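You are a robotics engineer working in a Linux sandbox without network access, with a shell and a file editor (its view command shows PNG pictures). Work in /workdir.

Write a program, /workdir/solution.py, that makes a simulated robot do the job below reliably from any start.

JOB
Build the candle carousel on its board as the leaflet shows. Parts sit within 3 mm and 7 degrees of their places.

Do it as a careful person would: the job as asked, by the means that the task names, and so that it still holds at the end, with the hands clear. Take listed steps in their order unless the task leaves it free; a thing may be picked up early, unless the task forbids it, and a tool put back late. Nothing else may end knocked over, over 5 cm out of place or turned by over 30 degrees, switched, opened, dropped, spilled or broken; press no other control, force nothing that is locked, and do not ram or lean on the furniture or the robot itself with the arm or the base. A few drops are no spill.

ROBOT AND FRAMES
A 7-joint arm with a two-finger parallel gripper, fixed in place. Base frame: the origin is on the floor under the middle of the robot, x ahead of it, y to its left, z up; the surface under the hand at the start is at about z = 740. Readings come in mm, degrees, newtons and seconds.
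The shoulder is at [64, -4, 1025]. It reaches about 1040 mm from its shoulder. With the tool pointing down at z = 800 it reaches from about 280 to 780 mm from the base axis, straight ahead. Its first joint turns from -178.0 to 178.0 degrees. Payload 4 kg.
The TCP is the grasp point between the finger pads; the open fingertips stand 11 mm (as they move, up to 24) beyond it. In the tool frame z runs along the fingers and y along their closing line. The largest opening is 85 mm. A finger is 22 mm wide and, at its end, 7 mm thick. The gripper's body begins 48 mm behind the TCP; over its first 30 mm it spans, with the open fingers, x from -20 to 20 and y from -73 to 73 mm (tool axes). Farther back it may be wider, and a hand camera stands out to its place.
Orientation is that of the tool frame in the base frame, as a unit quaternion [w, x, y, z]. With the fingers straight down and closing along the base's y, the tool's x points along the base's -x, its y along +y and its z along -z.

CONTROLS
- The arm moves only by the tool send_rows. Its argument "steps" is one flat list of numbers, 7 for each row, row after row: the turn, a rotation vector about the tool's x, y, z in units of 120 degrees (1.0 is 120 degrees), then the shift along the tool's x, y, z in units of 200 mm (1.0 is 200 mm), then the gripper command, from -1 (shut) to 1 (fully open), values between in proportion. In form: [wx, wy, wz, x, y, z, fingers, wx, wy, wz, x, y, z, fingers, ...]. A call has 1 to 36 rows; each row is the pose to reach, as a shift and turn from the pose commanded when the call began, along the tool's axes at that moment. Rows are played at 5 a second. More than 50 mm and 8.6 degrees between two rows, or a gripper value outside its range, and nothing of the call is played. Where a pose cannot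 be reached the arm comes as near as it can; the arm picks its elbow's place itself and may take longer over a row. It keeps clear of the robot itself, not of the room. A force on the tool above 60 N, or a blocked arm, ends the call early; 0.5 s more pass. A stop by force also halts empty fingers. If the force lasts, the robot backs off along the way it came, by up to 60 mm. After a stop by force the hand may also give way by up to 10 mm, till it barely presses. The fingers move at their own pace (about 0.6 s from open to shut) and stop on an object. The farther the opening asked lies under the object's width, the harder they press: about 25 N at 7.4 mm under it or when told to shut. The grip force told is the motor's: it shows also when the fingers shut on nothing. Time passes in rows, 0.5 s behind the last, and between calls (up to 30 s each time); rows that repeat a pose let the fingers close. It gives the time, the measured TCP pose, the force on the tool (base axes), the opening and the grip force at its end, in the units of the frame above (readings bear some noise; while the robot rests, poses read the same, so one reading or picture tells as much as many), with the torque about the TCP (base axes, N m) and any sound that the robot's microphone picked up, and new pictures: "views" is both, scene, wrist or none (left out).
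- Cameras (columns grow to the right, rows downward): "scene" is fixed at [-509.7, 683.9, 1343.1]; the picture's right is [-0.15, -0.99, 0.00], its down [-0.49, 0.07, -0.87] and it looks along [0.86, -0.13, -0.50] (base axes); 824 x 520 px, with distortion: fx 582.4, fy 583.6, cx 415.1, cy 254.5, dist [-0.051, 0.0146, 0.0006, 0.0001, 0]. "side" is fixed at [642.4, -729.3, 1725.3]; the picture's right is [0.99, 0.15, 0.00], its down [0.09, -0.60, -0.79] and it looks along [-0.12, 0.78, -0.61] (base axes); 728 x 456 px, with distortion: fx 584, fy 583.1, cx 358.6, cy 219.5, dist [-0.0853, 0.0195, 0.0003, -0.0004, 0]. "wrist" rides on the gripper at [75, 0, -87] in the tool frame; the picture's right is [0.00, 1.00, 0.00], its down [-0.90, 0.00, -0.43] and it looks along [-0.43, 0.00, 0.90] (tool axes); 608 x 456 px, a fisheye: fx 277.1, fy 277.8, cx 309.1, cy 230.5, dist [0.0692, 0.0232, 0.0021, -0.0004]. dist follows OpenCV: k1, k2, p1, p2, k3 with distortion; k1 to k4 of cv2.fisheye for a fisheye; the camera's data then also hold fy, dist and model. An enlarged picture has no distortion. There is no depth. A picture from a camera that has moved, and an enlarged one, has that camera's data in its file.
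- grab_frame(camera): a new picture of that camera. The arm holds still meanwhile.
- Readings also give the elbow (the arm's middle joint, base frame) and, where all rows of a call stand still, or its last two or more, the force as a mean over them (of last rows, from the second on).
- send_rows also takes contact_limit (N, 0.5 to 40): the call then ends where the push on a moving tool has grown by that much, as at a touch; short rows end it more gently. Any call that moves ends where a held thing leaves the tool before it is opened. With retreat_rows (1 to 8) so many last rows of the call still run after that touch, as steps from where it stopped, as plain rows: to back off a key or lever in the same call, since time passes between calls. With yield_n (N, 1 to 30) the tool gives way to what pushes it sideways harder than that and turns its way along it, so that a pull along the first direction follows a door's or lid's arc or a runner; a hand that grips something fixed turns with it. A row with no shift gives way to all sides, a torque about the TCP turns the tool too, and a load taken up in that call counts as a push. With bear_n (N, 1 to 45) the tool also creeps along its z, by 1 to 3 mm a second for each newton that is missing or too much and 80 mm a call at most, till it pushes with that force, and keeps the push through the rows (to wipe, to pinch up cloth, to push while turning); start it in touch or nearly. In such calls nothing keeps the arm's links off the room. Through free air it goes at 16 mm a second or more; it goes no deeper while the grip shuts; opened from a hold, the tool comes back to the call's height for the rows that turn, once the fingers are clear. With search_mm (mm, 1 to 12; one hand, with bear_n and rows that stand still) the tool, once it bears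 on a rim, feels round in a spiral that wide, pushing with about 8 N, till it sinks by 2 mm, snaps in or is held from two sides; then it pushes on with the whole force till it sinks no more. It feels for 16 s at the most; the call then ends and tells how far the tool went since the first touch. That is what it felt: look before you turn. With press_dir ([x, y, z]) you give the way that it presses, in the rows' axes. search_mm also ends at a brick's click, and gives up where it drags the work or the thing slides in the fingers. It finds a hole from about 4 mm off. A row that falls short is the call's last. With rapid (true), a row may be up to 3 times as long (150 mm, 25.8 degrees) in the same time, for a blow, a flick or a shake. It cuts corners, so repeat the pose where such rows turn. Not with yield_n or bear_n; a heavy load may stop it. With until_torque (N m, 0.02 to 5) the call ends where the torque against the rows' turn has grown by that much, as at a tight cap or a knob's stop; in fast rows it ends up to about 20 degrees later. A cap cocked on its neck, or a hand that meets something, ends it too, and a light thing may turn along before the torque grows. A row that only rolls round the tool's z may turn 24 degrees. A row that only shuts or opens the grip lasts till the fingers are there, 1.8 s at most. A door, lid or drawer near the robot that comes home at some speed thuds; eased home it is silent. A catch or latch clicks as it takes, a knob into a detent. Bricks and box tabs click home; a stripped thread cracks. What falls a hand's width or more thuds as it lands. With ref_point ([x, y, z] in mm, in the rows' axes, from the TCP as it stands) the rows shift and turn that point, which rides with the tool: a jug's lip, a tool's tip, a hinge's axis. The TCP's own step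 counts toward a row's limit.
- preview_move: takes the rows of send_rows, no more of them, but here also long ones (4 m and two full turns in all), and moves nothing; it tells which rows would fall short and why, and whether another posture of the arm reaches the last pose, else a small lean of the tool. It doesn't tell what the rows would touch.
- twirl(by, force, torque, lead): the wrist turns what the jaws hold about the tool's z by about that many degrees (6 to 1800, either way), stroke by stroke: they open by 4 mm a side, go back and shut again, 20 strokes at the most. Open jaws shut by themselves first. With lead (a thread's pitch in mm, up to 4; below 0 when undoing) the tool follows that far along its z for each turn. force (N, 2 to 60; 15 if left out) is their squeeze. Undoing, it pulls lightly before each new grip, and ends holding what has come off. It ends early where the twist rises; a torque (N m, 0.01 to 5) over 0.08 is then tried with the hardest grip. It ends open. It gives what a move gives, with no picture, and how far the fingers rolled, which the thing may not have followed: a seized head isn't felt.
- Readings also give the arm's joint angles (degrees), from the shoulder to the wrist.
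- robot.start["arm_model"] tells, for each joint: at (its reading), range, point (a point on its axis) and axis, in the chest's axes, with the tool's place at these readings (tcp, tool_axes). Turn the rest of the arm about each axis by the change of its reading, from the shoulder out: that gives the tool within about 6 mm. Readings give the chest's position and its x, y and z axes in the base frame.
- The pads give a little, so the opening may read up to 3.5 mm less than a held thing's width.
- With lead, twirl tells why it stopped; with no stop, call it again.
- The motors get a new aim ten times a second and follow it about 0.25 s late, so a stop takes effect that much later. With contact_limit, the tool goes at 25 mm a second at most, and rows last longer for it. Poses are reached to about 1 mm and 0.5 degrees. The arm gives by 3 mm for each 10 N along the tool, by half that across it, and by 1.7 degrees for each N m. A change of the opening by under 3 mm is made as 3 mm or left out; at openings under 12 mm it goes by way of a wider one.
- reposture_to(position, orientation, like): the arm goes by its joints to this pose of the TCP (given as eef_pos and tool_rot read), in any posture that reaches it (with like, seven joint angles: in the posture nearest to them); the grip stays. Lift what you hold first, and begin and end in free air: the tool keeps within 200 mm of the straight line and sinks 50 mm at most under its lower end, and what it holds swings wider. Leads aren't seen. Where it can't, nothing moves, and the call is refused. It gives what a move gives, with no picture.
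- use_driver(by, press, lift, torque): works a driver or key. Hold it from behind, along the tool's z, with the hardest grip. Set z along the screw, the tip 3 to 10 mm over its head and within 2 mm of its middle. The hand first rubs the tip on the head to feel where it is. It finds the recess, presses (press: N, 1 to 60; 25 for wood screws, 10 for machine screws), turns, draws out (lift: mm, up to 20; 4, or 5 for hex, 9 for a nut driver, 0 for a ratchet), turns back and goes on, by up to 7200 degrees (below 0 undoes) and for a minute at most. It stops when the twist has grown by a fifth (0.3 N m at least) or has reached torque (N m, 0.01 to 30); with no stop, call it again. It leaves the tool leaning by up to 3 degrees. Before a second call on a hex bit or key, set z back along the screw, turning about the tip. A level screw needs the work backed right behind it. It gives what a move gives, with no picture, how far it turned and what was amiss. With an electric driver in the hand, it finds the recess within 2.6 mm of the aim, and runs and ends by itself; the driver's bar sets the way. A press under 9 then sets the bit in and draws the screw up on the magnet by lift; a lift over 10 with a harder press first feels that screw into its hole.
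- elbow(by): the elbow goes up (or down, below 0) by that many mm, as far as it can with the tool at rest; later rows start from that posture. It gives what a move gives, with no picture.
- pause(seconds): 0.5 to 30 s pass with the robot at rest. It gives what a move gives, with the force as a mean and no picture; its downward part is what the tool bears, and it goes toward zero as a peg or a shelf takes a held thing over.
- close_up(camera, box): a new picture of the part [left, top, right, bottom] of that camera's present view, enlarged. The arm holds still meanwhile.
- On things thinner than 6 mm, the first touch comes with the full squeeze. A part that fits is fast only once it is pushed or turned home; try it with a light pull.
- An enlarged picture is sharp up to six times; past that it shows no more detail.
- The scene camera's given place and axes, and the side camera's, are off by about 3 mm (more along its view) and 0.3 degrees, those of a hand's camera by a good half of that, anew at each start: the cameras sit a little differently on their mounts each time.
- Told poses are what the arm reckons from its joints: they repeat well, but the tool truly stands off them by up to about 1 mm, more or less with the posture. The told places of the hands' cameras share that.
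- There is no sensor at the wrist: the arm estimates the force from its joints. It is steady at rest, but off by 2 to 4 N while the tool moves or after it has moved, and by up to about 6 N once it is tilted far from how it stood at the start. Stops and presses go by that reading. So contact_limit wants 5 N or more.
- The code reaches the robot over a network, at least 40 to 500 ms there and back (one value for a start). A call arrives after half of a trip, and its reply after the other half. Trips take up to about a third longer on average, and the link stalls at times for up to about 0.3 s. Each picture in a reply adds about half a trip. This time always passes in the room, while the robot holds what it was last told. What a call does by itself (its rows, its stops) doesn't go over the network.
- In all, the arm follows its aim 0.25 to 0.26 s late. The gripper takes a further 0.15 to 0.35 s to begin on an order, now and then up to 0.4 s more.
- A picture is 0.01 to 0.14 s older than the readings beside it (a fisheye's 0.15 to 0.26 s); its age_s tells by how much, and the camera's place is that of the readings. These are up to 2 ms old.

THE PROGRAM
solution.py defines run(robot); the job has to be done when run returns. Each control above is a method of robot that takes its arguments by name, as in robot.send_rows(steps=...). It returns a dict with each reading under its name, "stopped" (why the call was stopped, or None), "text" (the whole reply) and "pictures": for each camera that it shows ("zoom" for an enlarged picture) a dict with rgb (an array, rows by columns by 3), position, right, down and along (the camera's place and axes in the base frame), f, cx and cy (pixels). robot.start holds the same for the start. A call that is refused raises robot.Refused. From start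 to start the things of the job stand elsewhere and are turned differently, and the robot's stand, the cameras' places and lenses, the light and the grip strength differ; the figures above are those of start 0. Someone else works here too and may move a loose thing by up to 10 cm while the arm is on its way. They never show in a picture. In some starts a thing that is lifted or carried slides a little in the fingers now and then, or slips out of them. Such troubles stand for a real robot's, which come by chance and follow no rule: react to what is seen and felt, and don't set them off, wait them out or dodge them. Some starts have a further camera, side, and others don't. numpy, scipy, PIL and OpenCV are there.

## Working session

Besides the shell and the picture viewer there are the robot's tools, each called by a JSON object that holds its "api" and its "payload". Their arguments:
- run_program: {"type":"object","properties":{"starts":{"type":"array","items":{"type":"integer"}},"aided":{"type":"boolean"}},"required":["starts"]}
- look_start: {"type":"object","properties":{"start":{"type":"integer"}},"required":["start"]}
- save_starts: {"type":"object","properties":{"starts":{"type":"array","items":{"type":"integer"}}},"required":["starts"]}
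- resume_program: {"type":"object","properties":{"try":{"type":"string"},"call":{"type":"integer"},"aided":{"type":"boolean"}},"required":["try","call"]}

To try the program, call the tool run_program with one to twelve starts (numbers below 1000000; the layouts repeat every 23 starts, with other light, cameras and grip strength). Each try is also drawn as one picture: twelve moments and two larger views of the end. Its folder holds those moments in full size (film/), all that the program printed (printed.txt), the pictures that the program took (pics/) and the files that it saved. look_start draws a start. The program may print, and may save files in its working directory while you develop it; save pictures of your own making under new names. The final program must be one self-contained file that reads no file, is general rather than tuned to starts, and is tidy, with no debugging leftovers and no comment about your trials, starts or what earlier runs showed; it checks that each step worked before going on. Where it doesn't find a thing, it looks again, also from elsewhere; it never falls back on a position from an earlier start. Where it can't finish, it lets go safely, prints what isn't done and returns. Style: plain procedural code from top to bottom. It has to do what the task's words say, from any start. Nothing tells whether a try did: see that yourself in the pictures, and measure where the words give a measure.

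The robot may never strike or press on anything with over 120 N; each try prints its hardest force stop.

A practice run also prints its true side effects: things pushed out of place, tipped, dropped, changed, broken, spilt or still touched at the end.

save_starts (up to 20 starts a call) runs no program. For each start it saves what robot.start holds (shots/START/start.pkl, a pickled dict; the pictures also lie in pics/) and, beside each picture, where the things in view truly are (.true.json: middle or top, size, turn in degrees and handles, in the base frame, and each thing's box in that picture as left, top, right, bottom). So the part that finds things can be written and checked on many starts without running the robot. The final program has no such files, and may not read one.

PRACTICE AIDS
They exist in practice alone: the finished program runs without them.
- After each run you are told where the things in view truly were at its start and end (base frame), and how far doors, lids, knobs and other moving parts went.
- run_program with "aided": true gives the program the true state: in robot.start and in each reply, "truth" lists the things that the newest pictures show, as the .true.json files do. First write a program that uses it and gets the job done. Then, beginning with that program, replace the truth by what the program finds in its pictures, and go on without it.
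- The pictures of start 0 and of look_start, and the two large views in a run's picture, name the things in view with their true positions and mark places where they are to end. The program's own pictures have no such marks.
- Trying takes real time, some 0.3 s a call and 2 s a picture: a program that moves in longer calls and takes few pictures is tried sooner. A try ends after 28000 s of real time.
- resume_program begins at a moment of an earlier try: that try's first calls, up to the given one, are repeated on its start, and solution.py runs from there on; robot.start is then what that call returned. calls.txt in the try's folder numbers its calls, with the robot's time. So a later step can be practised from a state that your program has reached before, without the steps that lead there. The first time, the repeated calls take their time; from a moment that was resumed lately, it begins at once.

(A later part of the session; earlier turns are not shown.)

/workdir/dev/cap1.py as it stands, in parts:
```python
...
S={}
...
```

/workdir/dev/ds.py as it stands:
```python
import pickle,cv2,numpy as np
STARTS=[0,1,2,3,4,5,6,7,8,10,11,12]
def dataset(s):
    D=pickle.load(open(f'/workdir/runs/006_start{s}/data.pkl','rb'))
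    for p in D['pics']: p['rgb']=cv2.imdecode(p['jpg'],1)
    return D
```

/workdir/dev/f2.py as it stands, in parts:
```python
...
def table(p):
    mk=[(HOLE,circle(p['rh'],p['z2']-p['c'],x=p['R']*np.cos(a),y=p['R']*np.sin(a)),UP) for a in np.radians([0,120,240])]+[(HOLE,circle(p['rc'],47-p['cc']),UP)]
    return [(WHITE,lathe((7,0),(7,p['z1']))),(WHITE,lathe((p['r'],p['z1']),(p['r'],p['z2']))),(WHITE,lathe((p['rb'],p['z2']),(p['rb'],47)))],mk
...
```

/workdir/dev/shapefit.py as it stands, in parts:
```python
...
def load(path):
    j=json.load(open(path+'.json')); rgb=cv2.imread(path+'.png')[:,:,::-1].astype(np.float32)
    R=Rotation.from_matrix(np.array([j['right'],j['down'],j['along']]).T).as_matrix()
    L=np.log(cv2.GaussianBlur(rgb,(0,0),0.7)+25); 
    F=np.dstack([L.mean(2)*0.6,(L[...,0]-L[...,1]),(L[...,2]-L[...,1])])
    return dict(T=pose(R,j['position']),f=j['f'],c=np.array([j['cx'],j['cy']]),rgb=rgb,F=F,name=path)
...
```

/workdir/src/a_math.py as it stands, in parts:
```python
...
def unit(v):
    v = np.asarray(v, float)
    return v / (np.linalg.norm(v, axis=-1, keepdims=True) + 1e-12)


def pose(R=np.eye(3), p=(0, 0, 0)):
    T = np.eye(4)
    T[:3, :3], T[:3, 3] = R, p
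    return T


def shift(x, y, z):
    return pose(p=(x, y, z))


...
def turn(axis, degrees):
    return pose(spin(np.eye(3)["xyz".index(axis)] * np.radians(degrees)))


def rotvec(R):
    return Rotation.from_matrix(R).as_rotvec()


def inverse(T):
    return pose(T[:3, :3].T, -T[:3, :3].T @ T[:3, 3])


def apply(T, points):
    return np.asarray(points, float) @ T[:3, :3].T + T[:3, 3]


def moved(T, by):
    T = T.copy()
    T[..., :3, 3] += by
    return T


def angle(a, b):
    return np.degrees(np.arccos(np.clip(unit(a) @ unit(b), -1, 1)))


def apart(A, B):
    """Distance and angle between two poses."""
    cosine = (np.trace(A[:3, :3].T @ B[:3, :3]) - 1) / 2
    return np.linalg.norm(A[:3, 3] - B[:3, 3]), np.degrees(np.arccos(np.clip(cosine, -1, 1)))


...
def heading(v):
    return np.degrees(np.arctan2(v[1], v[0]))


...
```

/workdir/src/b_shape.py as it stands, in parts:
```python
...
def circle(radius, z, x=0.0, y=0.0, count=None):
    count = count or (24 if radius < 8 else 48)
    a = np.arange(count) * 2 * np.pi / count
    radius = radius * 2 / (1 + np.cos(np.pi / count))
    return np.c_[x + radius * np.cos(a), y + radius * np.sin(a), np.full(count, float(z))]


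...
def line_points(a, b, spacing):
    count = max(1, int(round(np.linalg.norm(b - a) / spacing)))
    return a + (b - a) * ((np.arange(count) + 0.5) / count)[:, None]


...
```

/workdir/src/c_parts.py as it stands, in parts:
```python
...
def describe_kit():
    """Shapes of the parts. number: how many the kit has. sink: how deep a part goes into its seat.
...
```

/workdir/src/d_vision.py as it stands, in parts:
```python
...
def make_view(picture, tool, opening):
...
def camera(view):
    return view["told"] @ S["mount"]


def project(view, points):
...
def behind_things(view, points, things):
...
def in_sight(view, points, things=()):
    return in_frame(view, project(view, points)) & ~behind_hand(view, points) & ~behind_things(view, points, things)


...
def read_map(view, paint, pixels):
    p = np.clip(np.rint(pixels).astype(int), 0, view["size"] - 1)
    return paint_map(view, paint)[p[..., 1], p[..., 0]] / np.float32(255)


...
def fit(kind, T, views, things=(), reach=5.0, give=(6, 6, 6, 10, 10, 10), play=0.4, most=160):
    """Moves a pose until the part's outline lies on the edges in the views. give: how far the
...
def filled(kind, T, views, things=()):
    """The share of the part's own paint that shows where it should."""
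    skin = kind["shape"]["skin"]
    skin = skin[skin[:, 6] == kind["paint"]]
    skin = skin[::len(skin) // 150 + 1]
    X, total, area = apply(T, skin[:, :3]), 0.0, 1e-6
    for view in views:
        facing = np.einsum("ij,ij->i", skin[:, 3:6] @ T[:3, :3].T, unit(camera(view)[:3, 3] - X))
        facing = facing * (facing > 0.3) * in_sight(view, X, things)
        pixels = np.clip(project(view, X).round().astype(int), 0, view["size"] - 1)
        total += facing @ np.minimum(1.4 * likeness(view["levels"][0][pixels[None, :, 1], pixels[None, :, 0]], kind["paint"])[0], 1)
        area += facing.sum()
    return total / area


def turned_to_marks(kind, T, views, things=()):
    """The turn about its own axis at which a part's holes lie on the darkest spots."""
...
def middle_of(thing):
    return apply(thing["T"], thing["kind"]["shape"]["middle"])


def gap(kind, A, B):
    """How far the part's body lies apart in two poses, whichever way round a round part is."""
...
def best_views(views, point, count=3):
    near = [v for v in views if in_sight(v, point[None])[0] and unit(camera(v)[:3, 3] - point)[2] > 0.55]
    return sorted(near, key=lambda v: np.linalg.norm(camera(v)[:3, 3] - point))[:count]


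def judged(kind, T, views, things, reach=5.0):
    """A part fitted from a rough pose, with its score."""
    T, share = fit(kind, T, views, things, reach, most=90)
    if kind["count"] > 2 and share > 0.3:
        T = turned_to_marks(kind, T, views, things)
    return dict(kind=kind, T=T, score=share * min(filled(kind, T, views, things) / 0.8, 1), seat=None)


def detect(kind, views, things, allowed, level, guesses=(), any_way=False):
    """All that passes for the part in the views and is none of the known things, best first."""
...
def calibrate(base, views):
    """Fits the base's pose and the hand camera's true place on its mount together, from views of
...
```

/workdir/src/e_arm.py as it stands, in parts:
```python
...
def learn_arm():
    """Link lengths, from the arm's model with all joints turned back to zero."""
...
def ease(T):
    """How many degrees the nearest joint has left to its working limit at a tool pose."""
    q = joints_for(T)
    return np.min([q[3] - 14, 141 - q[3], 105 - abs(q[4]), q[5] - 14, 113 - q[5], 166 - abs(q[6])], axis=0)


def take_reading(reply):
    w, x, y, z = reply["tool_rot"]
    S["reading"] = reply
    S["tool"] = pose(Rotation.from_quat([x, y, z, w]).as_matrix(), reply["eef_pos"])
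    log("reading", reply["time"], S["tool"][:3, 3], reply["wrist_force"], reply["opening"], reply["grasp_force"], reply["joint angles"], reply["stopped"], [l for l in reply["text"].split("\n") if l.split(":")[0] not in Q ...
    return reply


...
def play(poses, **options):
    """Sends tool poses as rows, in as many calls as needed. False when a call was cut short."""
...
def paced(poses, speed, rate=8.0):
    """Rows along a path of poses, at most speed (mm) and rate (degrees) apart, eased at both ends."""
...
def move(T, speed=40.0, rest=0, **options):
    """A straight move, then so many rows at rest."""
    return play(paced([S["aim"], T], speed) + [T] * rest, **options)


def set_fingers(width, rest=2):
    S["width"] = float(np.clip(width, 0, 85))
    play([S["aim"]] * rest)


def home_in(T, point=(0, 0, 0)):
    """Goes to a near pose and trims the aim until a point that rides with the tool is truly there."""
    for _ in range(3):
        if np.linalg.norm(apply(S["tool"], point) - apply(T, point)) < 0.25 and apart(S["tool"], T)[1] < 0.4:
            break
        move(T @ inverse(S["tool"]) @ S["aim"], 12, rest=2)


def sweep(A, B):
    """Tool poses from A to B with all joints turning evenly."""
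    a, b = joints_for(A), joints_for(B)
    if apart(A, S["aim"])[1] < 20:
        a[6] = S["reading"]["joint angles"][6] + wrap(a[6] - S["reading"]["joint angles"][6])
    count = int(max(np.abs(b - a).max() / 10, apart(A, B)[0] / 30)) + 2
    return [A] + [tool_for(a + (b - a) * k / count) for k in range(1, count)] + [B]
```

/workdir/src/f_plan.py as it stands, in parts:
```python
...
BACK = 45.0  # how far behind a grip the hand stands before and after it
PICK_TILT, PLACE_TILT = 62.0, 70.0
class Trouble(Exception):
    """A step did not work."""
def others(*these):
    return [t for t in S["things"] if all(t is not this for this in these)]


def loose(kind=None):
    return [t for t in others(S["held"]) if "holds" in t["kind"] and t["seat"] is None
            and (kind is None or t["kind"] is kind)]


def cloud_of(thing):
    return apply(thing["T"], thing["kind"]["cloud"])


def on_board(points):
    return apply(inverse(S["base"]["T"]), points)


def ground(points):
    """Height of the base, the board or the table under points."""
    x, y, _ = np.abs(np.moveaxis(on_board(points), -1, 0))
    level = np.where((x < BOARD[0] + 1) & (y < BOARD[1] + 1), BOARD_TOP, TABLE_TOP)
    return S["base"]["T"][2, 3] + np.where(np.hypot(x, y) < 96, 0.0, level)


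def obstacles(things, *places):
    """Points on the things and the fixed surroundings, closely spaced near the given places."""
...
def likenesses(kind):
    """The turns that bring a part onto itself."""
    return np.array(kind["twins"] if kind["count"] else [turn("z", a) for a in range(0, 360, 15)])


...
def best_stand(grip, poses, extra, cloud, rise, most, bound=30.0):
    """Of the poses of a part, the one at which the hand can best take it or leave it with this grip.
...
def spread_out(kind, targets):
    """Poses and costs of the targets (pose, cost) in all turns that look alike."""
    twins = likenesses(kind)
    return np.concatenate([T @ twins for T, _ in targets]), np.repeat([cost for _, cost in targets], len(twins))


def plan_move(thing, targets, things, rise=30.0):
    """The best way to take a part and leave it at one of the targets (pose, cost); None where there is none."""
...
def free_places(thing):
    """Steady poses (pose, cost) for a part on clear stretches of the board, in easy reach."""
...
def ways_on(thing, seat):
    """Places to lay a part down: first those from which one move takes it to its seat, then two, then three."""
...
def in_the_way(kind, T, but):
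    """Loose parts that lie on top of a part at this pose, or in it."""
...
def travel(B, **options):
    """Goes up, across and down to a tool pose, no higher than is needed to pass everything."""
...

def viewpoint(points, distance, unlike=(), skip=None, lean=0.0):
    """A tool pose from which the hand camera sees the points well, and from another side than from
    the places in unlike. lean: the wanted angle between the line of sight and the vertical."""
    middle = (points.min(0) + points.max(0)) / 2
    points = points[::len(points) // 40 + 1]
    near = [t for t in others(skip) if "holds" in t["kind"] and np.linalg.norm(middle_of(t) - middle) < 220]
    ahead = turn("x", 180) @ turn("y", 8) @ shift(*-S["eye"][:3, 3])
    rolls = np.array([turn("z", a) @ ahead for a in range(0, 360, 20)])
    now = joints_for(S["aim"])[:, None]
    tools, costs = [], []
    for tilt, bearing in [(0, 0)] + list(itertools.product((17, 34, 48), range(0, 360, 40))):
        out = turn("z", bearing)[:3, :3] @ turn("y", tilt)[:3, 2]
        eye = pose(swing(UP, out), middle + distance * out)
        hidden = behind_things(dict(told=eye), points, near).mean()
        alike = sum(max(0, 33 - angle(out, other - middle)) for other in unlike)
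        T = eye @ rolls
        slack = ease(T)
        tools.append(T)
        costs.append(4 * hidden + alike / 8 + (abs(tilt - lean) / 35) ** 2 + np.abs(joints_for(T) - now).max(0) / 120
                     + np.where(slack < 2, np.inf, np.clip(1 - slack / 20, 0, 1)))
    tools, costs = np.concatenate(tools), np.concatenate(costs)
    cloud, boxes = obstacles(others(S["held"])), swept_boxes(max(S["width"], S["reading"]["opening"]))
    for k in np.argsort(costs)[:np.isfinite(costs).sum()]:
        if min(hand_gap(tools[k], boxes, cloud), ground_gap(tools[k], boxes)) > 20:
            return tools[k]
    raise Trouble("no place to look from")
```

```bash
cd /workdir; cat > src/g_look.py <<'E'


# ---------------------------------------------------------------- looking

def wide_view(reply=None):
    reply = reply or S["robot"].grab_frame(camera="wrist")
    view = make_view(reply["pictures"]["wrist"], S["tool"], S["reading"]["opening"])
    return view


def close_view(points, margin=10):
    """An enlarged picture of the part of the hand camera's view that holds the points."""
    pixels = project(dict(S["lens"], told=S["tool"] @ S["eye"]), points)
    size = S["lens"]["size"]
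    low, high = np.clip(pixels.min(0), 0, size), np.clip(pixels.max(0), 0, size)
    half = int(np.clip((high - low).max() * 0.54 + margin, 45, 200))
    middle = np.clip((low + high) / 2, half + 1, size - half - 1).astype(int)
    reply = S["robot"].close_up(camera="wrist", box=[int(v) for v in (*(middle - half), *(middle + half))])
    return make_view(reply["pictures"]["zoom"], S["tool"], S["reading"]["opening"])


def around(point, radius):
    return lambda points: np.linalg.norm((points - point)[:, :2], axis=1) < radius


def on_table(points):
    x, y, _ = on_board(points).T
    return (np.abs(x - 20) < 500) & (y > -215) & (y < 340)


def sight_base(view):
    """A rough pose of the base, from a view with the hand above the table."""
    found = detect(S["kinds"]["base"], [view], [], around(S["tool"][:3, 3], 420), S["table"] - TABLE_TOP + BOARD_TOP)
    return found[0]["T"] if found and found[0]["score"] > 0.6 else None


def find_base():
    """Finds the base, and with it the board and the true place of the hand camera."""
    home, kind = S["aim"], S["kinds"]["base"]
    T = sight_base(S["lens"])
    for swivel, roll in ((0, 150), (-25, 0), (25, 0), (-50, 0), (50, 0)):
        if T is None:
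            play(paced(sweep(S["aim"], turn("z", swivel) @ home @ turn("z", roll)), 45) + [S["aim"]] * 0)
            T = sight_base(wide_view())
    if T is None:
        raise Trouble("the base was not found")
    top = np.r_[T[:2, 3], S["table"] - TABLE_TOP]
    outward, views = heading(top - S["arm"]["shoulder"]), []
    for roll, tilt in ((150, 0), (90, 20), (0, 0), (-90, 20)):
        tool = shift(*top) @ turn("z", outward + roll) @ turn("y", -tilt) @ turn("x", 180) @ shift(-15, 0, -185)
        play(paced(sweep(S["aim"], tool), 45) + [tool] * 3)
        views.append(close_view(apply(T, kind["shape"]["corners"]), 14))
    T = fit(kind, shift(*top) @ turn("z", heading(T[:3, 0])), views, (), 9, (9, 9, 9, 0.1, 0.1, 5), 1.0)[0]
    T = turned_to_marks(kind, T, views)
    base = dict(kind=kind, T=T if T[:3, 1] @ (top - S["arm"]["shoulder"]) > 0 else T @ turn("z", 180), seat=None)
    share = calibrate(base, views)
    log("base", base["T"][:3, 3], heading(base["T"][:3, 0]), share, S["mount"][:3, 3], np.degrees(rotvec(S["mount"][:3, :3])))  # DBG
    keep("base", views, [base])  # DBG
    if share < 0.3:
        raise Trouble("the base could not be measured")
    S["base"], S["things"] = base, [base, dict(kind=S["kinds"]["racks"], T=base["T"], seat=None)]
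    board = apply(base["T"], np.vstack([circle(r, BOARD_TOP) for r in (112, 125)]))
    pixels = [project(v, board[in_sight(v, board)]).astype(int) for v in views]
    grey = np.median(np.vstack([v["levels"][0][p[:, 1], p[:, 0]] for v, p in zip(views, pixels)]), axis=0)
    S["grey"] = np.float32(180 * np.clip(grey / grey.mean(), 0.92, 1.08))


def find_leaflet(views):
    """Points on the leaflet, which leans away from its lower edge on the table behind the board."""
    grid = np.stack(np.meshgrid(np.arange(-650, 450, 5.0), np.arange(175, 400, 5.0), [TABLE_TOP]), -1)[:, :, 0]
    points = apply(S["base"]["T"], grid.reshape(-1, 3))
    votes = np.zeros(len(points))
    for view in views:
        seen = np.flatnonzero(in_sight(view, points))
        seen = seen[~behind_things(view, points[seen], loose())]
        paper = read_map(view, METAL, project(view, points[seen])) * read_map(view, WHITE, project(view, points[seen]))
        votes[seen] += np.where(paper > 0.35, 1, -read_map(view, BLUE, project(view, points[seen])))
    paper = cv2.morphologyEx(np.uint8(votes > 0).reshape(grid.shape[:2]), cv2.MORPH_CLOSE, np.ones((7, 7)))
    paper = cv2.morphologyEx(paper, cv2.MORPH_OPEN, np.ones((6, 12)))
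    edge = grid[paper.argmax(0), np.arange(paper.shape[1])][paper.any(0)]
    return apply(S["base"]["T"], (edge[:, None] + np.outer(np.arange(0, 285, 6), [0, 0.42, 1])).reshape(-1, 3))


def in_racks(kind):
    """Poses at which a part may stand in its rack."""
    B = S["base"]["T"]
    return {"post": [B @ shift(x, 116, -9) for x in (170, 235, 300)],
            "vane": [B @ shift(-125.7 - 46 * k, 35, -1.5) @ turn("z", 90) @ turn("y", 2) for k in range(6)]}.get(kind["name"], [])


def lacking(kind):
    return kind["number"] - sum(t["kind"] is kind for t in S["things"])


def add_found(kind, views, allowed, any_way, guesses=(), least=0.55):
    """Looks in the views for parts of a kind that are not known yet."""
    if lacking(kind):
        found = detect(kind, views, S["things"], allowed, S["base"]["T"][2, 3] + BOARD_TOP, guesses, any_way)
        found = [t for t in found if t["score"] > least and (cloud_of(t)[:, 2] - ground(cloud_of(t))).min() > -16]
        log("found", kind["name"], any_way, [(on_board(middle_of(t)).round(), round(t["score"], 2)) for t in found])  # DBG
        S["things"] += found[:lacking(kind)]


def survey(rows=(-90, 150)):
    """Looks over the whole work place and lists the loose parts."""
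    B, views = S["base"]["T"], []
    S["things"] = [t for t in others(*[t for t in loose() if t["score"] < 0.7])]
    places = [(x, rows[0]) for x in (390, 210, 30, -150, -330)] + [(x, rows[1]) for x in (-330, -150, 30, 210, 390)]
    for x, y in places + [(280, rows[1] + 90)]:
        point = apply(B, [x, y, BOARD_TOP])
        try:
            travel(viewpoint(point[None], 330, lean=17.0 * (y > 0), least=B[2, 3] + 175), views="wrist")
            views.append(wide_view(S["reading"]))
        except Trouble as trouble:
            print("No view of one part of the table:", trouble)
    kinds = [k for k in S["kinds"].values() if "holds" in k]
    for kind in kinds:
        add_found(kind, views, on_table, False, in_racks(kind), 0.66)
    for kind in kinds:
        add_found(kind, views, on_table, True, least=0.45)
    S["room"] = find_leaflet(views)
    keep("survey", views, S["things"])  # DBG


def search_near(kind, point):
    """Looks for a missing part round the place where it was last."""
    point, views = np.r_[point[:2], ground(point)], []
    for _ in range(3):
        travel(viewpoint(point[None], 270, [camera(v)[:3, 3] for v in views], lean=17.0), views="wrist")
        views.append(wide_view(S["reading"]))
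    keep_track(views)
    add_found(kind, views, around(point, 260), True)
    keep("search", views, S["things"])  # DBG


def keep_track(views):
    """Finds again the loose parts that the views no longer show in their places."""
    for thing in loose():
        near, was = best_views(views, middle_of(thing)), middle_of(thing)
        if near and filled(thing["kind"], thing["T"], near, others(thing)) < 0.3:
            log("not in its place", thing["kind"]["name"], on_board(was))  # DBG
            S["things"], S["last"][thing["kind"]["name"]] = others(thing), was
            add_found(thing["kind"], views, around(was, 160), True, [thing["T"]])


def rivals(thing):
    """Poses that a part's pose is easily mistaken for."""
    kind, T = thing["kind"], thing["T"]
    about = shift(*kind["shape"]["middle"])
    turns = {"vane": [turn("x", a) for a in range(40, 360, 40)], "post": [turn("x", 180)]}.get(kind["name"], [])
    return [T @ about @ R @ inverse(about) for R in turns]


def inspect(thing):
    """Measures a loose part from two sides. Gives the close views; raises where it is not there."""
    kind, points = thing["kind"], cloud_of(thing)
    close, wide = [], []
    for count in range(3):
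        eyes = [camera(v)[:3, 3] for v in close]
        travel(viewpoint(points, 160 + kind["shape"]["radius"], eyes, thing, 17.0), views="wrist")
        wide.append(wide_view(S["reading"]))
        close.append(close_view(points, 22))
        if count == 0:
            continue
        best = judged(kind, thing["T"], close, others(thing), 8.0)
        for T in rivals(thing) if best["score"] < 0.85 else []:
            best = max(best, judged(kind, T, close, others(thing), 8.0), key=lambda t: t["score"])
        best["T"], share = fit(kind, best["T"], close, others(thing), 2.0)
        log("inspect", kind["name"], on_board(middle_of(best)), "tilt", angle(best["T"][:3, 2], UP), "score", best["score"], share, "moved", gap(kind, thing["T"], best["T"]))  # DBG
        keep("inspect", close, others(thing) + [best])  # DBG
        if best["score"] > 0.72 or best["score"] < 0.3:
            break
    if best["score"] > 0.55:
        thing.update(T=best["T"], score=best["score"])
        known, S["held"] = S["held"], thing
        keep_track(wide)
        S["held"] = known
        return close
    S["things"], S["last"][kind["name"]] = others(thing), middle_of(thing)
    keep_track(wide)
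    add_found(kind, wide, around(middle_of(thing), 160), True)
    keep("lost", wide, S["things"])  # DBG
    raise Trouble(f"the {kind['name']} is not where it was seen")


def measure_held():
    """Measures how the part sits in the fingers."""
    kind, grip = S["held"]["kind"], S["grip"]
    if S["reading"]["opening"] < 2.0:
        raise Trouble("the part is no longer in the fingers")
    view = close_view(apply(S["tool"] @ grip, kind["cloud"]), 14)
    own = dict(view, told=inverse(S["tool"]) @ view["told"], tool=np.eye(4))
    slides = [shift(0, 0, 0)] + [shift(x, 0, z) for x, z in ((0, 7), (7, 0), (-7, 0))] + [turn("y", a) for a in (-10, 10, -22, 22, -40, 40)]
    best = (0.0, grip)
    for slide in slides:
        T, share = fit(kind, slide @ grip, [own], (), 4.0, (2, 0.4, 2, 1.5, 5, 1.5), 0.05)
        best = max(best, (share * min(filled(kind, T, [own]) / 0.7, 1), T), key=lambda b: b[0])
        if best[0] > 0.75:
            break
    log("held", kind["name"], "score", best[0], "tip moved", best[1][:3, 3] - grip[:3, 3], np.degrees(rotvec(best[1][:3, :3] @ grip[:3, :3].T)))  # DBG
    keep("held", [view], [dict(kind=kind, T=S["tool"] @ best[1], score=best[0])])  # DBG
    if best[0] < 0.4:
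        raise Trouble("the part sits badly in the fingers")
    S["grip"] = best[1]
E
cat > src/h_act.py <<'E'


# ---------------------------------------------------------------- the seats

def list_seats():
    """The places of the parts in the leaflet's order, each relative to the part that carries it."""
    seats = []

    def add(name, on, T):
        seats.append(dict(kind=S["kinds"][name], on=on, T=T, thing=None, goes=0))
        return seats[-1]
    for x, y in ((50, 50), (-50, 50), (-50, -50), (50, -50)):
        add("tealight", None, shift(x, y, -6))
    turntable = add("turntable", None, shift(0, 0, -13) @ turn("z", 30))
    for a in (0, 120, 240):
        add("tree", turntable, turn("z", a) @ shift(30.8, 0, 17))
    for x in (66, -66):
        add("post", None, shift(x, 0, -13))
    beam = add("beam", None, shift(0, 0, 115))
    hub = add("hub", add("spindle", beam, shift(0, 0, -103)), shift(0, 0, 148))
    for a in (0, 180, 60, 240, 120, 300):
        add("vane", hub, turn("z", a) @ shift(21, 0, 16))
    return seats


def drawn_at(seat):
    """The part's pose as the leaflet shows it."""
    return (drawn_at(seat["on"]) if seat["on"] else S["base"]["T"]) @ seat["T"]


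def carrier(seat):
    return seat["on"]["thing"] if seat["on"] else S["base"]


def goal_of(seat):
    """The part's pose on its carrier as that really stands."""
    if carrier(seat) is None:
        return drawn_at(seat)
    T = carrier(seat)["T"] @ seat["T"]
    if seat["kind"]["name"] == "hub":
        T = alike(S["kinds"]["spindle"], T, drawn_at(seat))
    return T


def alike(kind, T, wanted):
    """Of the poses that look the same as T, the one nearest to the wanted."""
    if not kind["count"]:
        return T @ turn("z", heading((inverse(T) @ wanted)[:3, 0]))
    return min(T @ likenesses(kind), key=lambda A: apart(A, wanted)[1])


def stand_at(thing, T):
    """Notes a new pose of a built-in part, and of all that it carries."""
    thing["T"] = T
    for seat in S["seats"]:
        if seat["thing"] and carrier(seat) is thing:
            stand_at(seat["thing"], alike(seat["kind"], goal_of(seat), seat["thing"]["T"]))


def measure_carrier(seat, views):
    """Fits the part that carries the seat. Gives the seat's pose as the hand sees it from here."""
    thing = carrier(seat)
    kind, built = thing["kind"], [t for t in others(thing) if t["seat"] or t is S["held"]]
    give = {"base": (0.7, 0.7, 0.3, 0.02, 0.02, 0.05), "spindle": (1, 1, 0.3, 0.6, 0.6, 0.1),
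            "beam": (0.8, 0.8, 0.3, 0.1, 0.1, 0.5)}.get(kind["name"], (1, 1, 0.3, 0.7, 0.7, 6))
    T, share = fit(kind, thing["T"], views, built, 3.0, give, 0.1, 260)
    if kind["count"] > 2:
        T = alike(kind, turned_to_marks(kind, T, views, built), T)
        T, share = fit(kind, T, views, built, 1.5, give, 0.1, 400)
    log("carrier", kind["name"], "share", share, "moved", T[:3, 3] - thing["T"][:3, 3], np.degrees(rotvec(T[:3, :3] @ thing["T"][:3, :3].T)))  # DBG
    keep("carrier", views, built + [dict(kind=kind, T=T, score=share)])  # DBG
    if share < 0.4:
        S["unsure"] = True
        raise Trouble(f"the {kind['name']} is not as it was")
    if thing is S["base"]:
        return T @ seat["T"]
    stand_at(thing, T)
    return goal_of(seat)


def seen_seated(seat, views):
    """Fits the part in its seat. Gives whether it sits right, and its pose."""
    kind, thing = seat["kind"], seat["thing"]
    T, share = fit(kind, thing["T"], views, others(thing), 4.0, (3, 3, 3, 4, 4, 4), 0.4)
    goal = goal_of(seat)
    off = np.linalg.norm(apply(T, kind["shape"]["middle"]) - apply(alike(kind, goal, T), kind["shape"]["middle"]))
    off = np.linalg.norm(T[:3, 3] - goal[:3, 3]) if kind["name"] == "vane" else off
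    score = share * min(filled(kind, T, views, others(thing)) / 0.7, 1)
    log("seated", kind["name"], "score", score, "off", off, (inverse(goal) @ T)[:3, 3], "tilt", angle(T[:3, 2], goal[:3, 2]), "yaw", heading((inverse(drawn_at(seat)) @ T)[:3, 0]))  # DBG
    keep("seated", views, others(thing) + [dict(kind=kind, T=T, score=score)])  # DBG
    return score > 0.5 and off < 2.5 and angle(T[:3, 2], goal[:3, 2]) < 6, T


def check_seat(seat, views=()):
    """Looks at a part in its seat, from more sides while in doubt; frees the seat where it is not in."""
    thing, views = seat["thing"], list(views)
    points = cloud_of(thing)
    right, T = seen_seated(seat, views) if views else (False, thing["T"])
    while not right and len(views) < 3:
        travel(viewpoint(points, 160 + thing["kind"]["shape"]["radius"], [camera(v)[:3, 3] for v in views], thing, 40.0))
        views.append(close_view(points, 16))
        right, T = seen_seated(seat, views)
    if not right:
        seat["thing"], thing["seat"], thing["T"], thing["score"] = None, None, T, 0.6
        for other in S["seats"]:
            if other["on"] is seat and other["thing"]:
                check_seat(other)
    return right


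# ---------------------------------------------------------------- taking and setting down

def let_go(width):
    """Opens the fingers and draws them back."""
    thing = S["held"]
    if thing:
        thing["T"], S["held"] = S["tool"] @ S["grip"], None
    set_fingers(width, 3)
    move(S["aim"] @ shift(0, 0, -BACK), 10, rest=2)


def pick(thing, plan, views):
    """Takes the part as planned and lifts it clear."""
    kind, width = thing["kind"], plan["width"]
    held_at = inverse(thing["T"]) @ plan["tool"]
    log("plan", kind["name"], plan["cost"], plan["parts"], "spare", plan["spare"], "tilts", angle(plan["tool"][:3, 2], -UP), angle(plan["place"][:3, 2], -UP), "tcp in part", plan["G"][:3, 3])  # DBG
    S["width"] = width + plan["spare"]
    travel(plan["tool"] @ shift(0, 0, -BACK))
    view = close_view(cloud_of(thing), 14)
    there = filled(kind, thing["T"], [view], others(thing))
    T, share = fit(kind, thing["T"], views + [view], others(thing), 2.5)
    T, share = fit(kind, T, [view], others(thing), 1.5, (0.5, 0.5, 0.3, 0.3, 0.3, 0.5), 0.1)
    log("last look", kind["name"], "there", there, "share", share, "moved", gap(kind, thing["T"], T))  # DBG
    keep("last", [view], others(thing) + [dict(kind=kind, T=T, score=share)])  # DBG
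    if there < 0.5 or share < 0.4:
        raise Trouble(f"the {kind['name']} has moved")
    thing["T"] = T
    home_in(T @ held_at @ shift(0, 0, -BACK))
    start = S["aim"]
    if not move(start @ shift(0, 0, BACK), 5, rest=1, contact_limit=10):
        if apart(S["tool"], T @ held_at)[0] > 2.0:
            move(start, 8)
            raise Trouble(f"the hand met something at the {kind['name']}")
    set_fingers(0, 3)
    if not -4.0 < S["reading"]["opening"] - width < 2.0:
        let_go(width + plan["spare"] + 4)
        raise Trouble(f"the fingers missed the {kind['name']}")
    S["held"], S["grip"], S["hold"] = thing, inverse(S["tool"]) @ T, width
    S["grip"] = moved(inverse(held_at), (S["grip"] - inverse(held_at))[:3, 3] * [1, 0, 1])
    if not move(moved(S["aim"], 30 * UP), 6, rest=2):
        raise Trouble(f"the {kind['name']} could not be lifted")
    measure_held()


def place_for(targets, rise):
    """The best of the targets for the part as it is held: the part's pose and the spare opening."""
    poses, extra = spread_out(S["held"]["kind"], targets)
    cloud = obstacles(others(S["held"]), *[T[:3, 3] for T, _ in targets])
    stand = best_stand(dict(G=inverse(S["grip"]), width=S["hold"]), poses, extra, cloud, rise, PLACE_TILT + 8)
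    return stand and (poses[stand[1]], stand[2])


def tool_with(T, height=0.0):
    """The tool pose that puts the held part so high over the pose T."""
    return moved(T, height * UP) @ inverse(S["grip"])


def height_over(T):
    return (S["tool"] @ S["grip"])[2, 3] - T[2, 3]


def lower(T, height, speed, limit=8.0):
    """Goes straight down till the held part stands that high over T or meets something."""
    return move(moved(S["aim"], (height - height_over(T)) * UP), speed, rest=1, contact_limit=limit)


def lay_down(targets):
    """Lays the held part down at one of the targets."""
    thing = S["held"]
    place = place_for(targets, 30.0) if targets else None
    if not place:
        return False
    T, spare = place
    travel(tool_with(T, 25))
    measure_held()
    home_in(tool_with(T, 10))
    lower(T, -0.5, 1.5, 6.0)
    if S["reading"]["opening"] < 2.0:
        raise Trouble("the part is no longer in the fingers")
    log("laid", thing["kind"]["name"], height_over(T))  # DBG
    let_go(S["hold"] + spare)
    return True


def insert(seat):
    """Sets the held part into its seat and lets go of it."""
    thing, kind, sink = S["held"], seat["kind"], seat["kind"]["sink"]
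    place = place_for([(goal_of(seat), 0.0)], sink + 15.0)
    if not place:
        raise Trouble(f"no room to set the {kind['name']} in as it is held")
    goal, spare = place
    hover = tool_with(goal, sink + 15)
    aside = moved(hover, 10 * UP - 40 * unit((hover[:3, :3] @ S["eye"][:3, 3]) * [1, 1, 0]) * -1)
    views = []
    if kind["name"] in ("hub", "turntable") and ease(aside) > 0:
        travel(aside)
        views.append(close_view(cloud_of(carrier(seat))))
        move(hover, 20, rest=2)
    else:
        travel(hover)
    for go in range(3):
        measure_held()
        thing["T"] = S["tool"] @ S["grip"]
        goal = alike(kind, measure_carrier(seat, views + [close_view(cloud_of(carrier(seat)))]), goal)
        if kind["count"] == 0:
            goal = alike(kind, goal, thing["T"])
        home_in(tool_with(goal, sink + 4), S["grip"][:3, 3])
        clear = True
        if sink > 50:
            clear = lower(goal, sink - 8, 1.5) and lower(goal, 30, 5)
        if clear:
            lower(goal, -4, 1.5)
        if S["reading"]["opening"] < 2.0:
            raise Trouble("the part is no longer in the fingers")
        log("insert", kind["name"], "go", go, "height", height_over(goal), "force", S["reading"]["wrist_force"], "side", ((S["tool"] @ S["grip"])[:2, 3] - goal[:2, 3]))  # DBG
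        if height_over(goal) < 1.8:
            break
        if go > 0:
            down = S["aim"][:3, :3].T @ -UP
            play([S["aim"]] * 3, bear_n=12, search_mm=4, press_dir=[float(v) for v in down])
            S["aim"] = S["tool"]
            log("search", kind["name"], "height", height_over(goal), "side", ((S["tool"] @ S["grip"])[:2, 3] - goal[:2, 3]))  # DBG
            if height_over(goal) < 1.8:
                break
        move(moved(S["aim"], (sink + 15 - height_over(goal)) * UP), 6, rest=2)
    else:
        raise Trouble(f"the {kind['name']} does not go into its seat")
    let_go(S["hold"] + spare)
    thing["seat"], seat["thing"] = seat, thing
    thing["T"] = alike(kind, goal_of(seat), drawn_at(seat))
    if not check_seat(seat, [close_view(cloud_of(thing), 16)]):
        raise Trouble(f"the {kind['name']} does not sit right")


def seat_for(thing):
    seats = [s for s in S["seats"] if s["kind"] is thing["kind"]]
    return next((s for s in seats if not s["thing"]), seats[0])


def shift_part(thing, views):
    """Lays a part down elsewhere, where it is out of the way and can be taken for its seat."""
    for targets in ways_on(thing, seat_for(thing)):
        plan = plan_move(thing, targets, others(thing))
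        if plan:
            pick(thing, plan, views)
            if not lay_down(targets):
                raise Trouble(f"no room to lay the {thing['kind']['name']} down")
            return True
    return False


def work_on(seat):
    """One step toward filling a seat: finding a part, clearing the way, turning the part or setting it in."""
    kind = seat["kind"]
    if not loose(kind):
        if kind["name"] in S["last"]:
            search_near(kind, S["last"].pop(kind["name"]))
        else:
            S["surveys"] += 1
            survey((-90 - 45 * (S["surveys"] % 2), 150 + 50 * (S["surveys"] % 2)))
        return
    thing = max(loose(kind), key=lambda t: (not in_the_way(kind, t["T"], t), t["score"] > 0.7,
                                            kind["name"] == "tree" and t["T"][2, 2] < 0.7, t["score"]))
    cover = in_the_way(kind, thing["T"], thing) + in_the_way(kind, goal_of(seat), thing)
    if cover and shift_part(cover[0], inspect(cover[0])):
        return
    views = inspect(thing)
    plan = plan_move(thing, [(goal_of(seat), 0.0)], others(thing), kind["sink"] + 15.0)
    if plan:
        pick(thing, plan, views)
        insert(seat)
    elif not shift_part(thing, views):
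        near = [t for t in loose() if t is not thing and cKDTree(cloud_of(t)).query(middle_of(thing))[0] < 70]
        if not any(shift_part(t, inspect(t)) for t in near):
            thing["score"] = 0.5
            raise Trouble(f"no grip on the {kind['name']}")


def recover():
    """After trouble: notes a lost part, or lays down the one that is still held."""
    thing = S["held"]
    if thing and S["reading"]["opening"] < 2.0:
        S["held"], S["things"], S["unsure"] = None, others(thing), True
        S["last"][thing["kind"]["name"]] = S["tool"][:3, 3]
        set_fingers(40)
    elif thing:
        thing["T"] = S["tool"] @ S["grip"]
        if not lay_down(free_places(thing)):
            raise Trouble("no place to lay the part down")


def review():
    """Looks at all that is built from three sides and frees the seats whose parts are not in."""
    S["unsure"] = False
    built = [seat for seat in S["seats"] if seat["thing"]]
    points, views = np.vstack([cloud_of(S["base"])] + [cloud_of(seat["thing"]) for seat in built]), []
    for _ in range(3 * bool(built)):
        travel(viewpoint(points, 200 + 0.7 * np.ptp(points[:, 2]), [camera(v)[:3, 3] for v in views], lean=45.0))
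        views.append(close_view(points))
    for seat in built:
        if seat["thing"] and seat["kind"]["count"] > 2:
            thing = seat["thing"]
            T = alike(seat["kind"], turned_to_marks(seat["kind"], thing["T"], views, others(thing)), thing["T"])
            stand_at(thing, fit(seat["kind"], T, views, others(thing), 1.5, (0.5, 0.5, 0.3, 0.5, 0.5, 4), 0.3, 400)[0])
        if seat["thing"] and not seen_seated(seat, views)[0]:
            check_seat(seat)


def build():
    """Fills the seats in their order. Stops at a seat that takes too many goes."""
    for _ in range(150):
        seat = next((s for s in S["seats"] if not s["thing"]), None)
        try:
            if S["held"]:
                recover()
            elif S["unsure"] or seat is None:
                review()
                if all(s["thing"] for s in S["seats"]):
                    return
            elif seat["goes"] >= 14:
                return
            else:
                seat["goes"] += 1
                log("=== seat", seat["kind"]["name"], S["seats"].index(seat) if False else "", "go", seat["goes"], "t", S["reading"]["time"], "cpu", time.process_time())  # DBG
                work_on(seat)
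        except Trouble as trouble:
            print(f"At {S['reading']['time']:.0f} s: {trouble}.")
            log("TROUBLE", trouble)  # DBG


def prepare(robot):
    S.clear()
    S.update(robot=robot, mount=np.eye(4), grey=np.float32([180] * 3), width=85.0, held=None, table=740.0,
             room=np.zeros((0, 3)), last={}, surveys=0, unsure=False)
    take_reading(robot.start)
    S["aim"], S["lens"] = S["tool"], wide_view(robot.start)
    S["eye"] = inverse(S["tool"]) @ S["lens"]["told"]
    corners = np.array([(x * BOARD[0], y * BOARD[1], BOARD_TOP) for x, y in ((1, 1), (-1, 1), (-1, -1), (1, -1))])
    S["rim"] = np.vstack([line_points(a, b, 4.0) for a, b in zip(corners, np.roll(corners, 1, axis=0))])
    learn_arm()
    describe_kit()
    S["seats"] = list_seats()


def run(robot):
    prepare(robot)
    try:
        find_base()
        survey()
        build()
    except Trouble as trouble:
        print(f"Stopped: {trouble}.")
    missing = [seat["kind"]["name"] for seat in S["seats"] if not seat["thing"]]
    print("Not done: " + ", ".join(missing) if missing else "The carousel is built.")
E
python - <<'E'
p='/workdir/src/f_plan.py'; s=open(p).read()
s=s.replace("def viewpoint(points, distance, unlike=(), skip=None, lean=0.0):","def viewpoint(points, distance, unlike=(), skip=None, lean=0.0, least=0.0):")
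s=s.replace("lean: the wanted angle between the line of sight and the vertical.\"\"\"","lean: the wanted angle between the line of sight and the vertical.\n    least: the lowest height for the TCP.\"\"\"")
s=s.replace("np.where(slack < 2, np.inf,","np.where((slack < 2) | (T[:, 2, 3] < least), np.inf,")
open(p,'w').write(s)
p='/workdir/src/d_vision.py'; s=open(p).read()
s=s.replace("total, area = apply(T, skin[:, :3]), 0.0, 1e-6","total, area = apply(T, skin[:, :3]), 3.0, 3.0")
open(p,'w').write(s)
p='/workdir/src/g_look.py'; s=open(p).read()
s=s.replace('''            play(paced(sweep(S["aim"], turn("z", swivel) @ home @ turn("z", roll)), 45) + [S["aim"]] * 0)
''','''            tool = turn("z", swivel) @ home @ turn("z", roll)
            play(paced(sweep(S["aim"], tool), 45) + [tool] * 2)
''')
s=s.replace('''    view = make_view(reply["pictures"]["wrist"], S["tool"], S["reading"]["opening"])
    return view
''','''    return make_view(reply["pictures"]["wrist"], S["tool"], S["reading"]["opening"])
''')
open(p,'w').write(s)
E
cat > dev/dbg.py <<'E'
import time, pickle, os  # DBG
QUIET = ('time','eef_pos','tool_rot','wrist_force','mean force','moment','opening','grasp_force','joint angles','elbow','chest position','chest axes',"joints allow a turn about the tool's z of")  # DBG
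np.set_printoptions(suppress=True, precision=2, linewidth=250)  # DBG
LOG = []  # DBG
def log(*a):  # DBG
    if not LOG: LOG.append(open('log.txt', 'w'))  # DBG
    print(*[round(float(x), 2) if isinstance(x, (float, np.floating)) else tuple(round(float(y), 2) for y in x) if isinstance(x, tuple) else x for x in a], file=LOG[0], flush=True)  # DBG
KEPT = [0]  # DBG
def keep(tag, views, things):  # DBG
    os.makedirs('keep', exist_ok=True); KEPT[0] += 1  # DBG
    vs = [dict({k: v[k] for k in ('told','tool','opening','f','centre','size','bend')}, jpg=cv2.imencode('.jpg', v['levels'][0], [1, 96, cv2.IMWRITE_JPEG_SAMPLING_FACTOR, cv2.IMWRITE_JPEG_SAMPLING_FACTOR_444])[1]) for v in views]  # DBG
    ts = [dict(name=t['kind']['name'], T=t['T'], score=t.get('score', 1), seated=t.get('seat') is not None) for t in things]  # DBG
    pickle.dump(dict(tag=tag, views=vs, things=ts, mount=S['mount'], grey=S['grey'], base=S.get('base', {}).get('T'), room=S['room'][::3], grip=S.get('grip'), arm=S['arm'], eye=S['eye'], aim=S['aim']), open(f'keep/{KEPT[0]:03d}_{tag}.pkl', 'wb'))  # DBG
    log('   kept', KEPT[0], tag)  # DBG
E
cat > build.py <<'E'
import glob,sys
src=''.join(open(f).read() for f in sorted(glob.glob('/workdir/src/*.py')))
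if 'final' in sys.argv: src=''.join(l for l in src.splitlines(True) if not l.rstrip().endswith('# DBG'))
else: src+='\n\n'+open('/workdir/dev/dbg.py').read()
open(sys.argv[2] if len(sys.argv)>2 else '/workdir/solution.py','w').write(src); compile(src,'s','exec'); print(len(src.splitlines()),'lines')
E
cat > dev/t_plan.py <<'E'
import sys,glob
exec(open('/workdir/dev/lib.py').read())
for f in ('e_arm','f_plan','g_look','h_act'): exec(compile(open(f'/workdir/src/{f}.py').read(),f,'exec'))
np.set_printoptions(suppress=True,precision=1,linewidth=250)
def keep(*a): pass
class Rb: pass
import os
for s in ([int(a) for a in sys.argv[1:]] or STARTS):
    rb=Rb(); rb.start=pickle.load(open(f'/workdir/shots/{s}/start.pkl','rb')); QUIET=()
    old=S.get('kinds'); prepare(rb)
    if old: S['kinds']=old; S['seats']=list_seats()
    K=S['kinds']; f=f'/tmp/things{s}.pkl'
    if not os.path.exists(f):
        D=dataset(s); V=lambda tag:[make_view(p,p['tool'],p['opening']) for p in D['pics'] if p['tag']==tag]
        base=dict(kind=K['base'],T=moved(D['B'],[0,0,769]),seat=None); calibrate(base,V('base')); vs=V('survey')
        S['base']=base; S['things']=[base,dict(kind=K['racks'],T=base['T'],seat=None)]
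        for k in K.values():
            if 'holds' in k: add_found(k,vs,on_table,False,in_racks(k))
        pickle.dump(([dict(t,kind=t['kind']['name']) for t in S['things']],find_leaflet(vs)),open(f,'wb'))
    ts,S['room']=pickle.load(open(f,'rb')); S['things']=[dict(t,kind=K[t['kind']]) for t in ts]; S['base']=S['things'][0]
    line=f'{s} leaflet {on_board(S["room"]).min(0) if len(S["room"]) else None}: '
    for seat in S['seats']:
        kind=seat['kind']; t0=time.time()
        if not loose(kind): line+=' MISSING'; continue
        thing=max(loose(kind),key=lambda t:(not in_the_way(kind,t['T'],t),kind['name']=='tree' and t['T'][2,2]<.7,t['score']))
        def shift_it(thing):
            for n,targets in enumerate(ways_on(thing,seat_for(thing))):
                p=plan_move(thing,targets,others(thing))
                if p: thing['T']=p['place']@inverse(p['G']); return f"[{thing['kind']['name']} relay{n} {p['cost']:.1f} {np.array(p['parts'])} at {on_board(middle_of(thing))}]"
            return '[NO RELAY]'
        for c in in_the_way(kind,thing['T'],thing): line+=' cover'+shift_it(c)
        for k in range(3):
            p=plan_move(thing,[(goal_of(seat),0.)],others(thing),kind['sink']+15.)
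            if p: break
            line+=shift_it(thing)
        line+=f" {kind['name'][:4]} "+(f"{p['cost']:.1f}"+(f"({angle(p['tool'][:3,2],-UP):.0f}/{angle(p['place'][:3,2],-UP):.0f} s{p['spare']:.0f} {np.array(p['parts'])})" if p['cost']>2.2 else '') if p else 'NONE')+(f' {time.time()-t0:.0f}s' if time.time()-t0>1.5 else '')
        thing['T']=goal_of(seat); thing['seat']=seat; seat['thing']=thing
    print(line,flush=True)
print({n:len(k.get('grips',[])) for n,k in K.items()})
E
python build.py; (python dev/t_plan.py 0 1 2 3 4 5 > /tmp/p1.txt 2>&1 & python dev/t_plan.py 6 7 8 10 11 12 > /tmp/p2.txt 2>&1; wait); cat /tmp/p1.txt /tmp/p2.txt
```

```text
1781 lines
0 leaflet None:  teal 1.2 teal 1.1 teal 1.2 teal 1.4 turn 0.5 3s[tree relay0 6.7 [1.2 1.5 4.1] at [-238.   -98.    -6.5]] tree 3.8(51/45 s10 [1.  1.7 1.1]) 3s tree 2.9(35/45 s10 [1.  0.8 1.1])[tree relay0 5.4 [0.8 0.3 4.3] at [-168.  -112.    -6.5]] tree 4.2(51/45 s10 [1.  2.1 1.1]) 2s post 1.0 post 1.0 beam 0.8 12s[spindle relay0 3.7 [0.5 0.6 2.7] at [-168.  -112.    -5.6]] spin 2.6(38/45 s10 [0.4 1.  1.1]) 3s hub 0.6[NO RELAY][NO RELAY][NO RELAY] vane NONE 106s vane 0.8[vane relay0 7.3 [1.6 0.4 5.3] at [-182.   -70.   -11.4]] vane 2.2(40/15 s10 [0.8 0.9 0.5]) 11s vane 1.3[NO RELAY][NO RELAY][NO RELAY] vane NONE 103s vane 1.5
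1 leaflet [-275.  175.  -30.]: [tealight relay0 2.9 [0.8 0.5 1.5] at [-224.  -98.  -10.]] teal 1.1 4s teal 1.1 teal 2.2 teal 1.1 turn 0.3[NO RELAY][NO RELAY][NO RELAY] tree NONE 17s tree 0.9 tree 0.8 post 0.5 post 0.5 beam 0.9[NO RELAY][NO RELAY][NO RELAY] spin NONE 5s hub 0.5 vane 1.1 vane 0.9 vane 1.1 vane 1.4 vane 1.2 vane 1.4
2 leaflet [-210.  300.  -30.]:  teal 1.4 teal 1.7 teal 1.8 MISSING turn 0.4 tree 4.8(38/60 s10 [1.2 0.8 2.9]) tree 0.9 tree 1.1 post 0.5 post 0.5 beam 1.6[spindle relay0 3.3 [0.3 0.  3. ] at [-280.   -70.    -5.6]] spin 2.5(38/45 s10 [0.4 1.  1.1]) hub 0.6 vane 0.9 vane 1.1 vane 1.7 vane 1.4 vane 1.8 vane 1.3
3 leaflet [-130.  330.  -30.]:  teal 1.1 teal 1.8[tealight relay0 4.0 [0.9 0.5 2.6] at [-308.  -98.  -10.]] teal 1.4 3s[tealight relay0 3.8 [0.8 1.1 1.9] at [-308.  -98.  -10.]] teal 1.4 4s turn 0.4 tree 0.9 cover[NO RELAY] tree 4.7(13/60 s10 [1.  1.6 2.1]) 14s cover[NO RELAY] tree 4.3(39/45 s10 [1.4 1.7 1.2]) 7s post 0.5 post 0.5 beam 1.4 spin 5.2(59/45 s10 [1.4 2.7 1.1]) hub 0.6 vane 0.7[vane relay0 7.6 [1.6 0.4 5.6] at [-280.   -70.   -11.4]] vane 2.8(41/0 s10 [0.5 2.1 0.2]) 7s vane 1.1 vane 1.4 vane 1.2 vane 2.7(17/15 s10 [0.4 1.5 0.8])
4 leaflet None:  teal 1.4 teal 1.1 teal 3.4(24/15 s10 [1.1 1.3 0.9]) teal 2.6(25/15 s10 [1.1 0.6 0.9]) turn 0.6[tree relay0 5.1 [0.8 0.2 4.1] at [-182.  -112.    -6.5]] tree 3.9(51/45 s10 [1.  1.8 1.1]) 2s tree 0.9 tree 0.8 post 1.0 post 1.1 beam 0.9 spin 5.4(40/60 s10 [0.5 3.  1.9]) hub 0.6 vane 0.8 vane 2.8(16/15 s10 [0.8 1.4 0.6]) vane 1.2[vane relay0 12.2 [1.4 2.  8.7] at [-182.   -98.    35.6]] vane 4.9(30/60 s10 [0.9 0.7 3.3]) 8s vane 1.0 vane 1.3
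5 leaflet [-505.  200.  -30.]:  teal 2.2(17/15 s10 [1.1 0.2 0.9]) teal 1.1 teal 1.4 teal 1.8 turn 0.6 tree 2.8(37/45 s10 [0.8 0.9 1.1]) tree 1.1 tree 0.8 post 0.5 post 0.5 beam 0.9 spin 3.4(27/60 s10 [0.2 1.3 1.8]) hub 0.5 vane 0.8 vane 0.8 vane 1.2 vane 1.4 vane 1.0 vane 1.4
{'base': 0, 'racks': 0, 'hub': 2416, 'post': 710, 'tealight': 482, 'tree': 673, 'turntable': 4912, 'beam': 3976, 'spindle': 462, 'vane': 1092}
6 leaflet [-180.  290.  -30.]:  teal 1.2 teal 1.1 teal 1.7 teal 1.5 turn 0.4 3s[tree relay0 5.0 [0.8 0.1 4.1] at [-112.   -98.    -6.5]] tree 4.0(36/60 s10 [1.2 0.7 2.1]) 2s tree 0.9 tree 1.1 post 0.5 post 0.5 beam 1.0 10s spin 2.8(28/60 s10 [0.2 0.7 1.8]) hub 0.8 vane 1.1 2s vane 0.8[vane relay0 7.1 [1.3 0.3 5.5] at [-266.   -84.   -11.4]] vane 2.6(41/0 s10 [0.7 1.6 0.3]) 10s vane 1.4 vane 1.2 vane 1.4
7 leaflet [-240.  230.  -30.]:  teal 1.1 teal 1.1 teal 1.2 teal 3.8(19/15 s10 [1.1 1.8 0.9]) turn 0.4[tree relay0 5.9 [1.  0.5 4.4] at [-294.   -70.    -6.5]] tree 3.8(51/45 s10 [1.  1.7 1.1]) 3s tree 1.2 tree 0.8 post 1.0 post 0.5 beam 0.7 spin 4.0(28/60 s10 [0.2 1.9 1.9]) hub 0.5 vane 0.8 vane 0.8 vane 1.0 vane 1.5 vane 1.8 vane 1.3
8 leaflet [-180.  270.  -30.]:  teal 2.4(21/15 s10 [1.1 0.4 0.9]) teal 1.1 teal 1.2 teal 1.1 turn 0.4 tree 0.9 tree 1.4 tree 1.4 post 0.5 post 0.5 beam 0.9[spindle relay0 4.1 [0.8 0.6 2.8] at [-252.  -112.    -5.6]] spin 2.7(23/60 s10 [0.2 0.6 1.9]) 4s hub 0.6 vane 1.4 vane 1.1 vane 1.1 vane 1.3 vane 1.1 vane 1.4
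10 leaflet None:  teal 1.1 teal 1.3 teal 1.1 teal 2.5(23/15 s10 [1.1 0.5 0.9]) turn 0.4 tree 5.0(30/30 s10 [1.1 3.3 0.5]) 3s tree 1.2 tree 0.8 post 0.9 post 0.5 beam 0.7 spin 8.2(52/60 s5 [1.1 5.2 1.9]) hub 0.5 vane 0.8 vane 1.0 vane 2.0 vane 1.5 vane 1.1 vane 1.4
11 leaflet None:  teal 1.2 teal 1.1 teal 1.2 teal 1.1 turn 0.3[NO RELAY][NO RELAY][NO RELAY] tree NONE 7s[NO RELAY][NO RELAY][NO RELAY] tree NONE 22s tree 1.2 post 1.0 post 1.0 beam 0.7 spin 3.9(24/60 s10 [0.8 1.3 1.9]) hub 0.5 vane 0.9[vane relay0 3.8 [0.5 1.4 1.9] at [154.  -70.   -4.1]] vane 1.3 8s vane 1.2 vane 1.6 vane 1.1[vane relay2 17.1 [ 1.6  0.3 15.2] at [-168.   -70.    -7.6]][vane relay1 13.9 [ 1.6  0.8 11.5] at [-140.   -98.    35.6]][vane relay0 7.0 [0.6 0.8 5.6] at [-140.   -98.    35.6]] vane NONE 64s
12 leaflet [-275.  260.  -30.]: [tealight relay0 3.3 [0.9 0.2 2.3] at [210. -42. -10.]] teal 1.1 4s teal 1.1 teal 1.2 teal 1.6 turn 0.4 tree 1.1 tree 0.9 tree 0.8 post 0.5 post 0.5 beam 1.6 spin 2.8(27/60 s10 [0.2 0.7 1.8]) hub 0.5 vane 0.7 vane 0.8 vane 1.3 vane 1.4 vane 1.0 MISSING
{'base': 0, 'racks': 0, 'hub': 2416, 'post': 710, 'tealight': 482, 'tree': 673, 'turntable': 4912, 'beam': 3976, 'spindle': 462, 'vane': 1092}
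```

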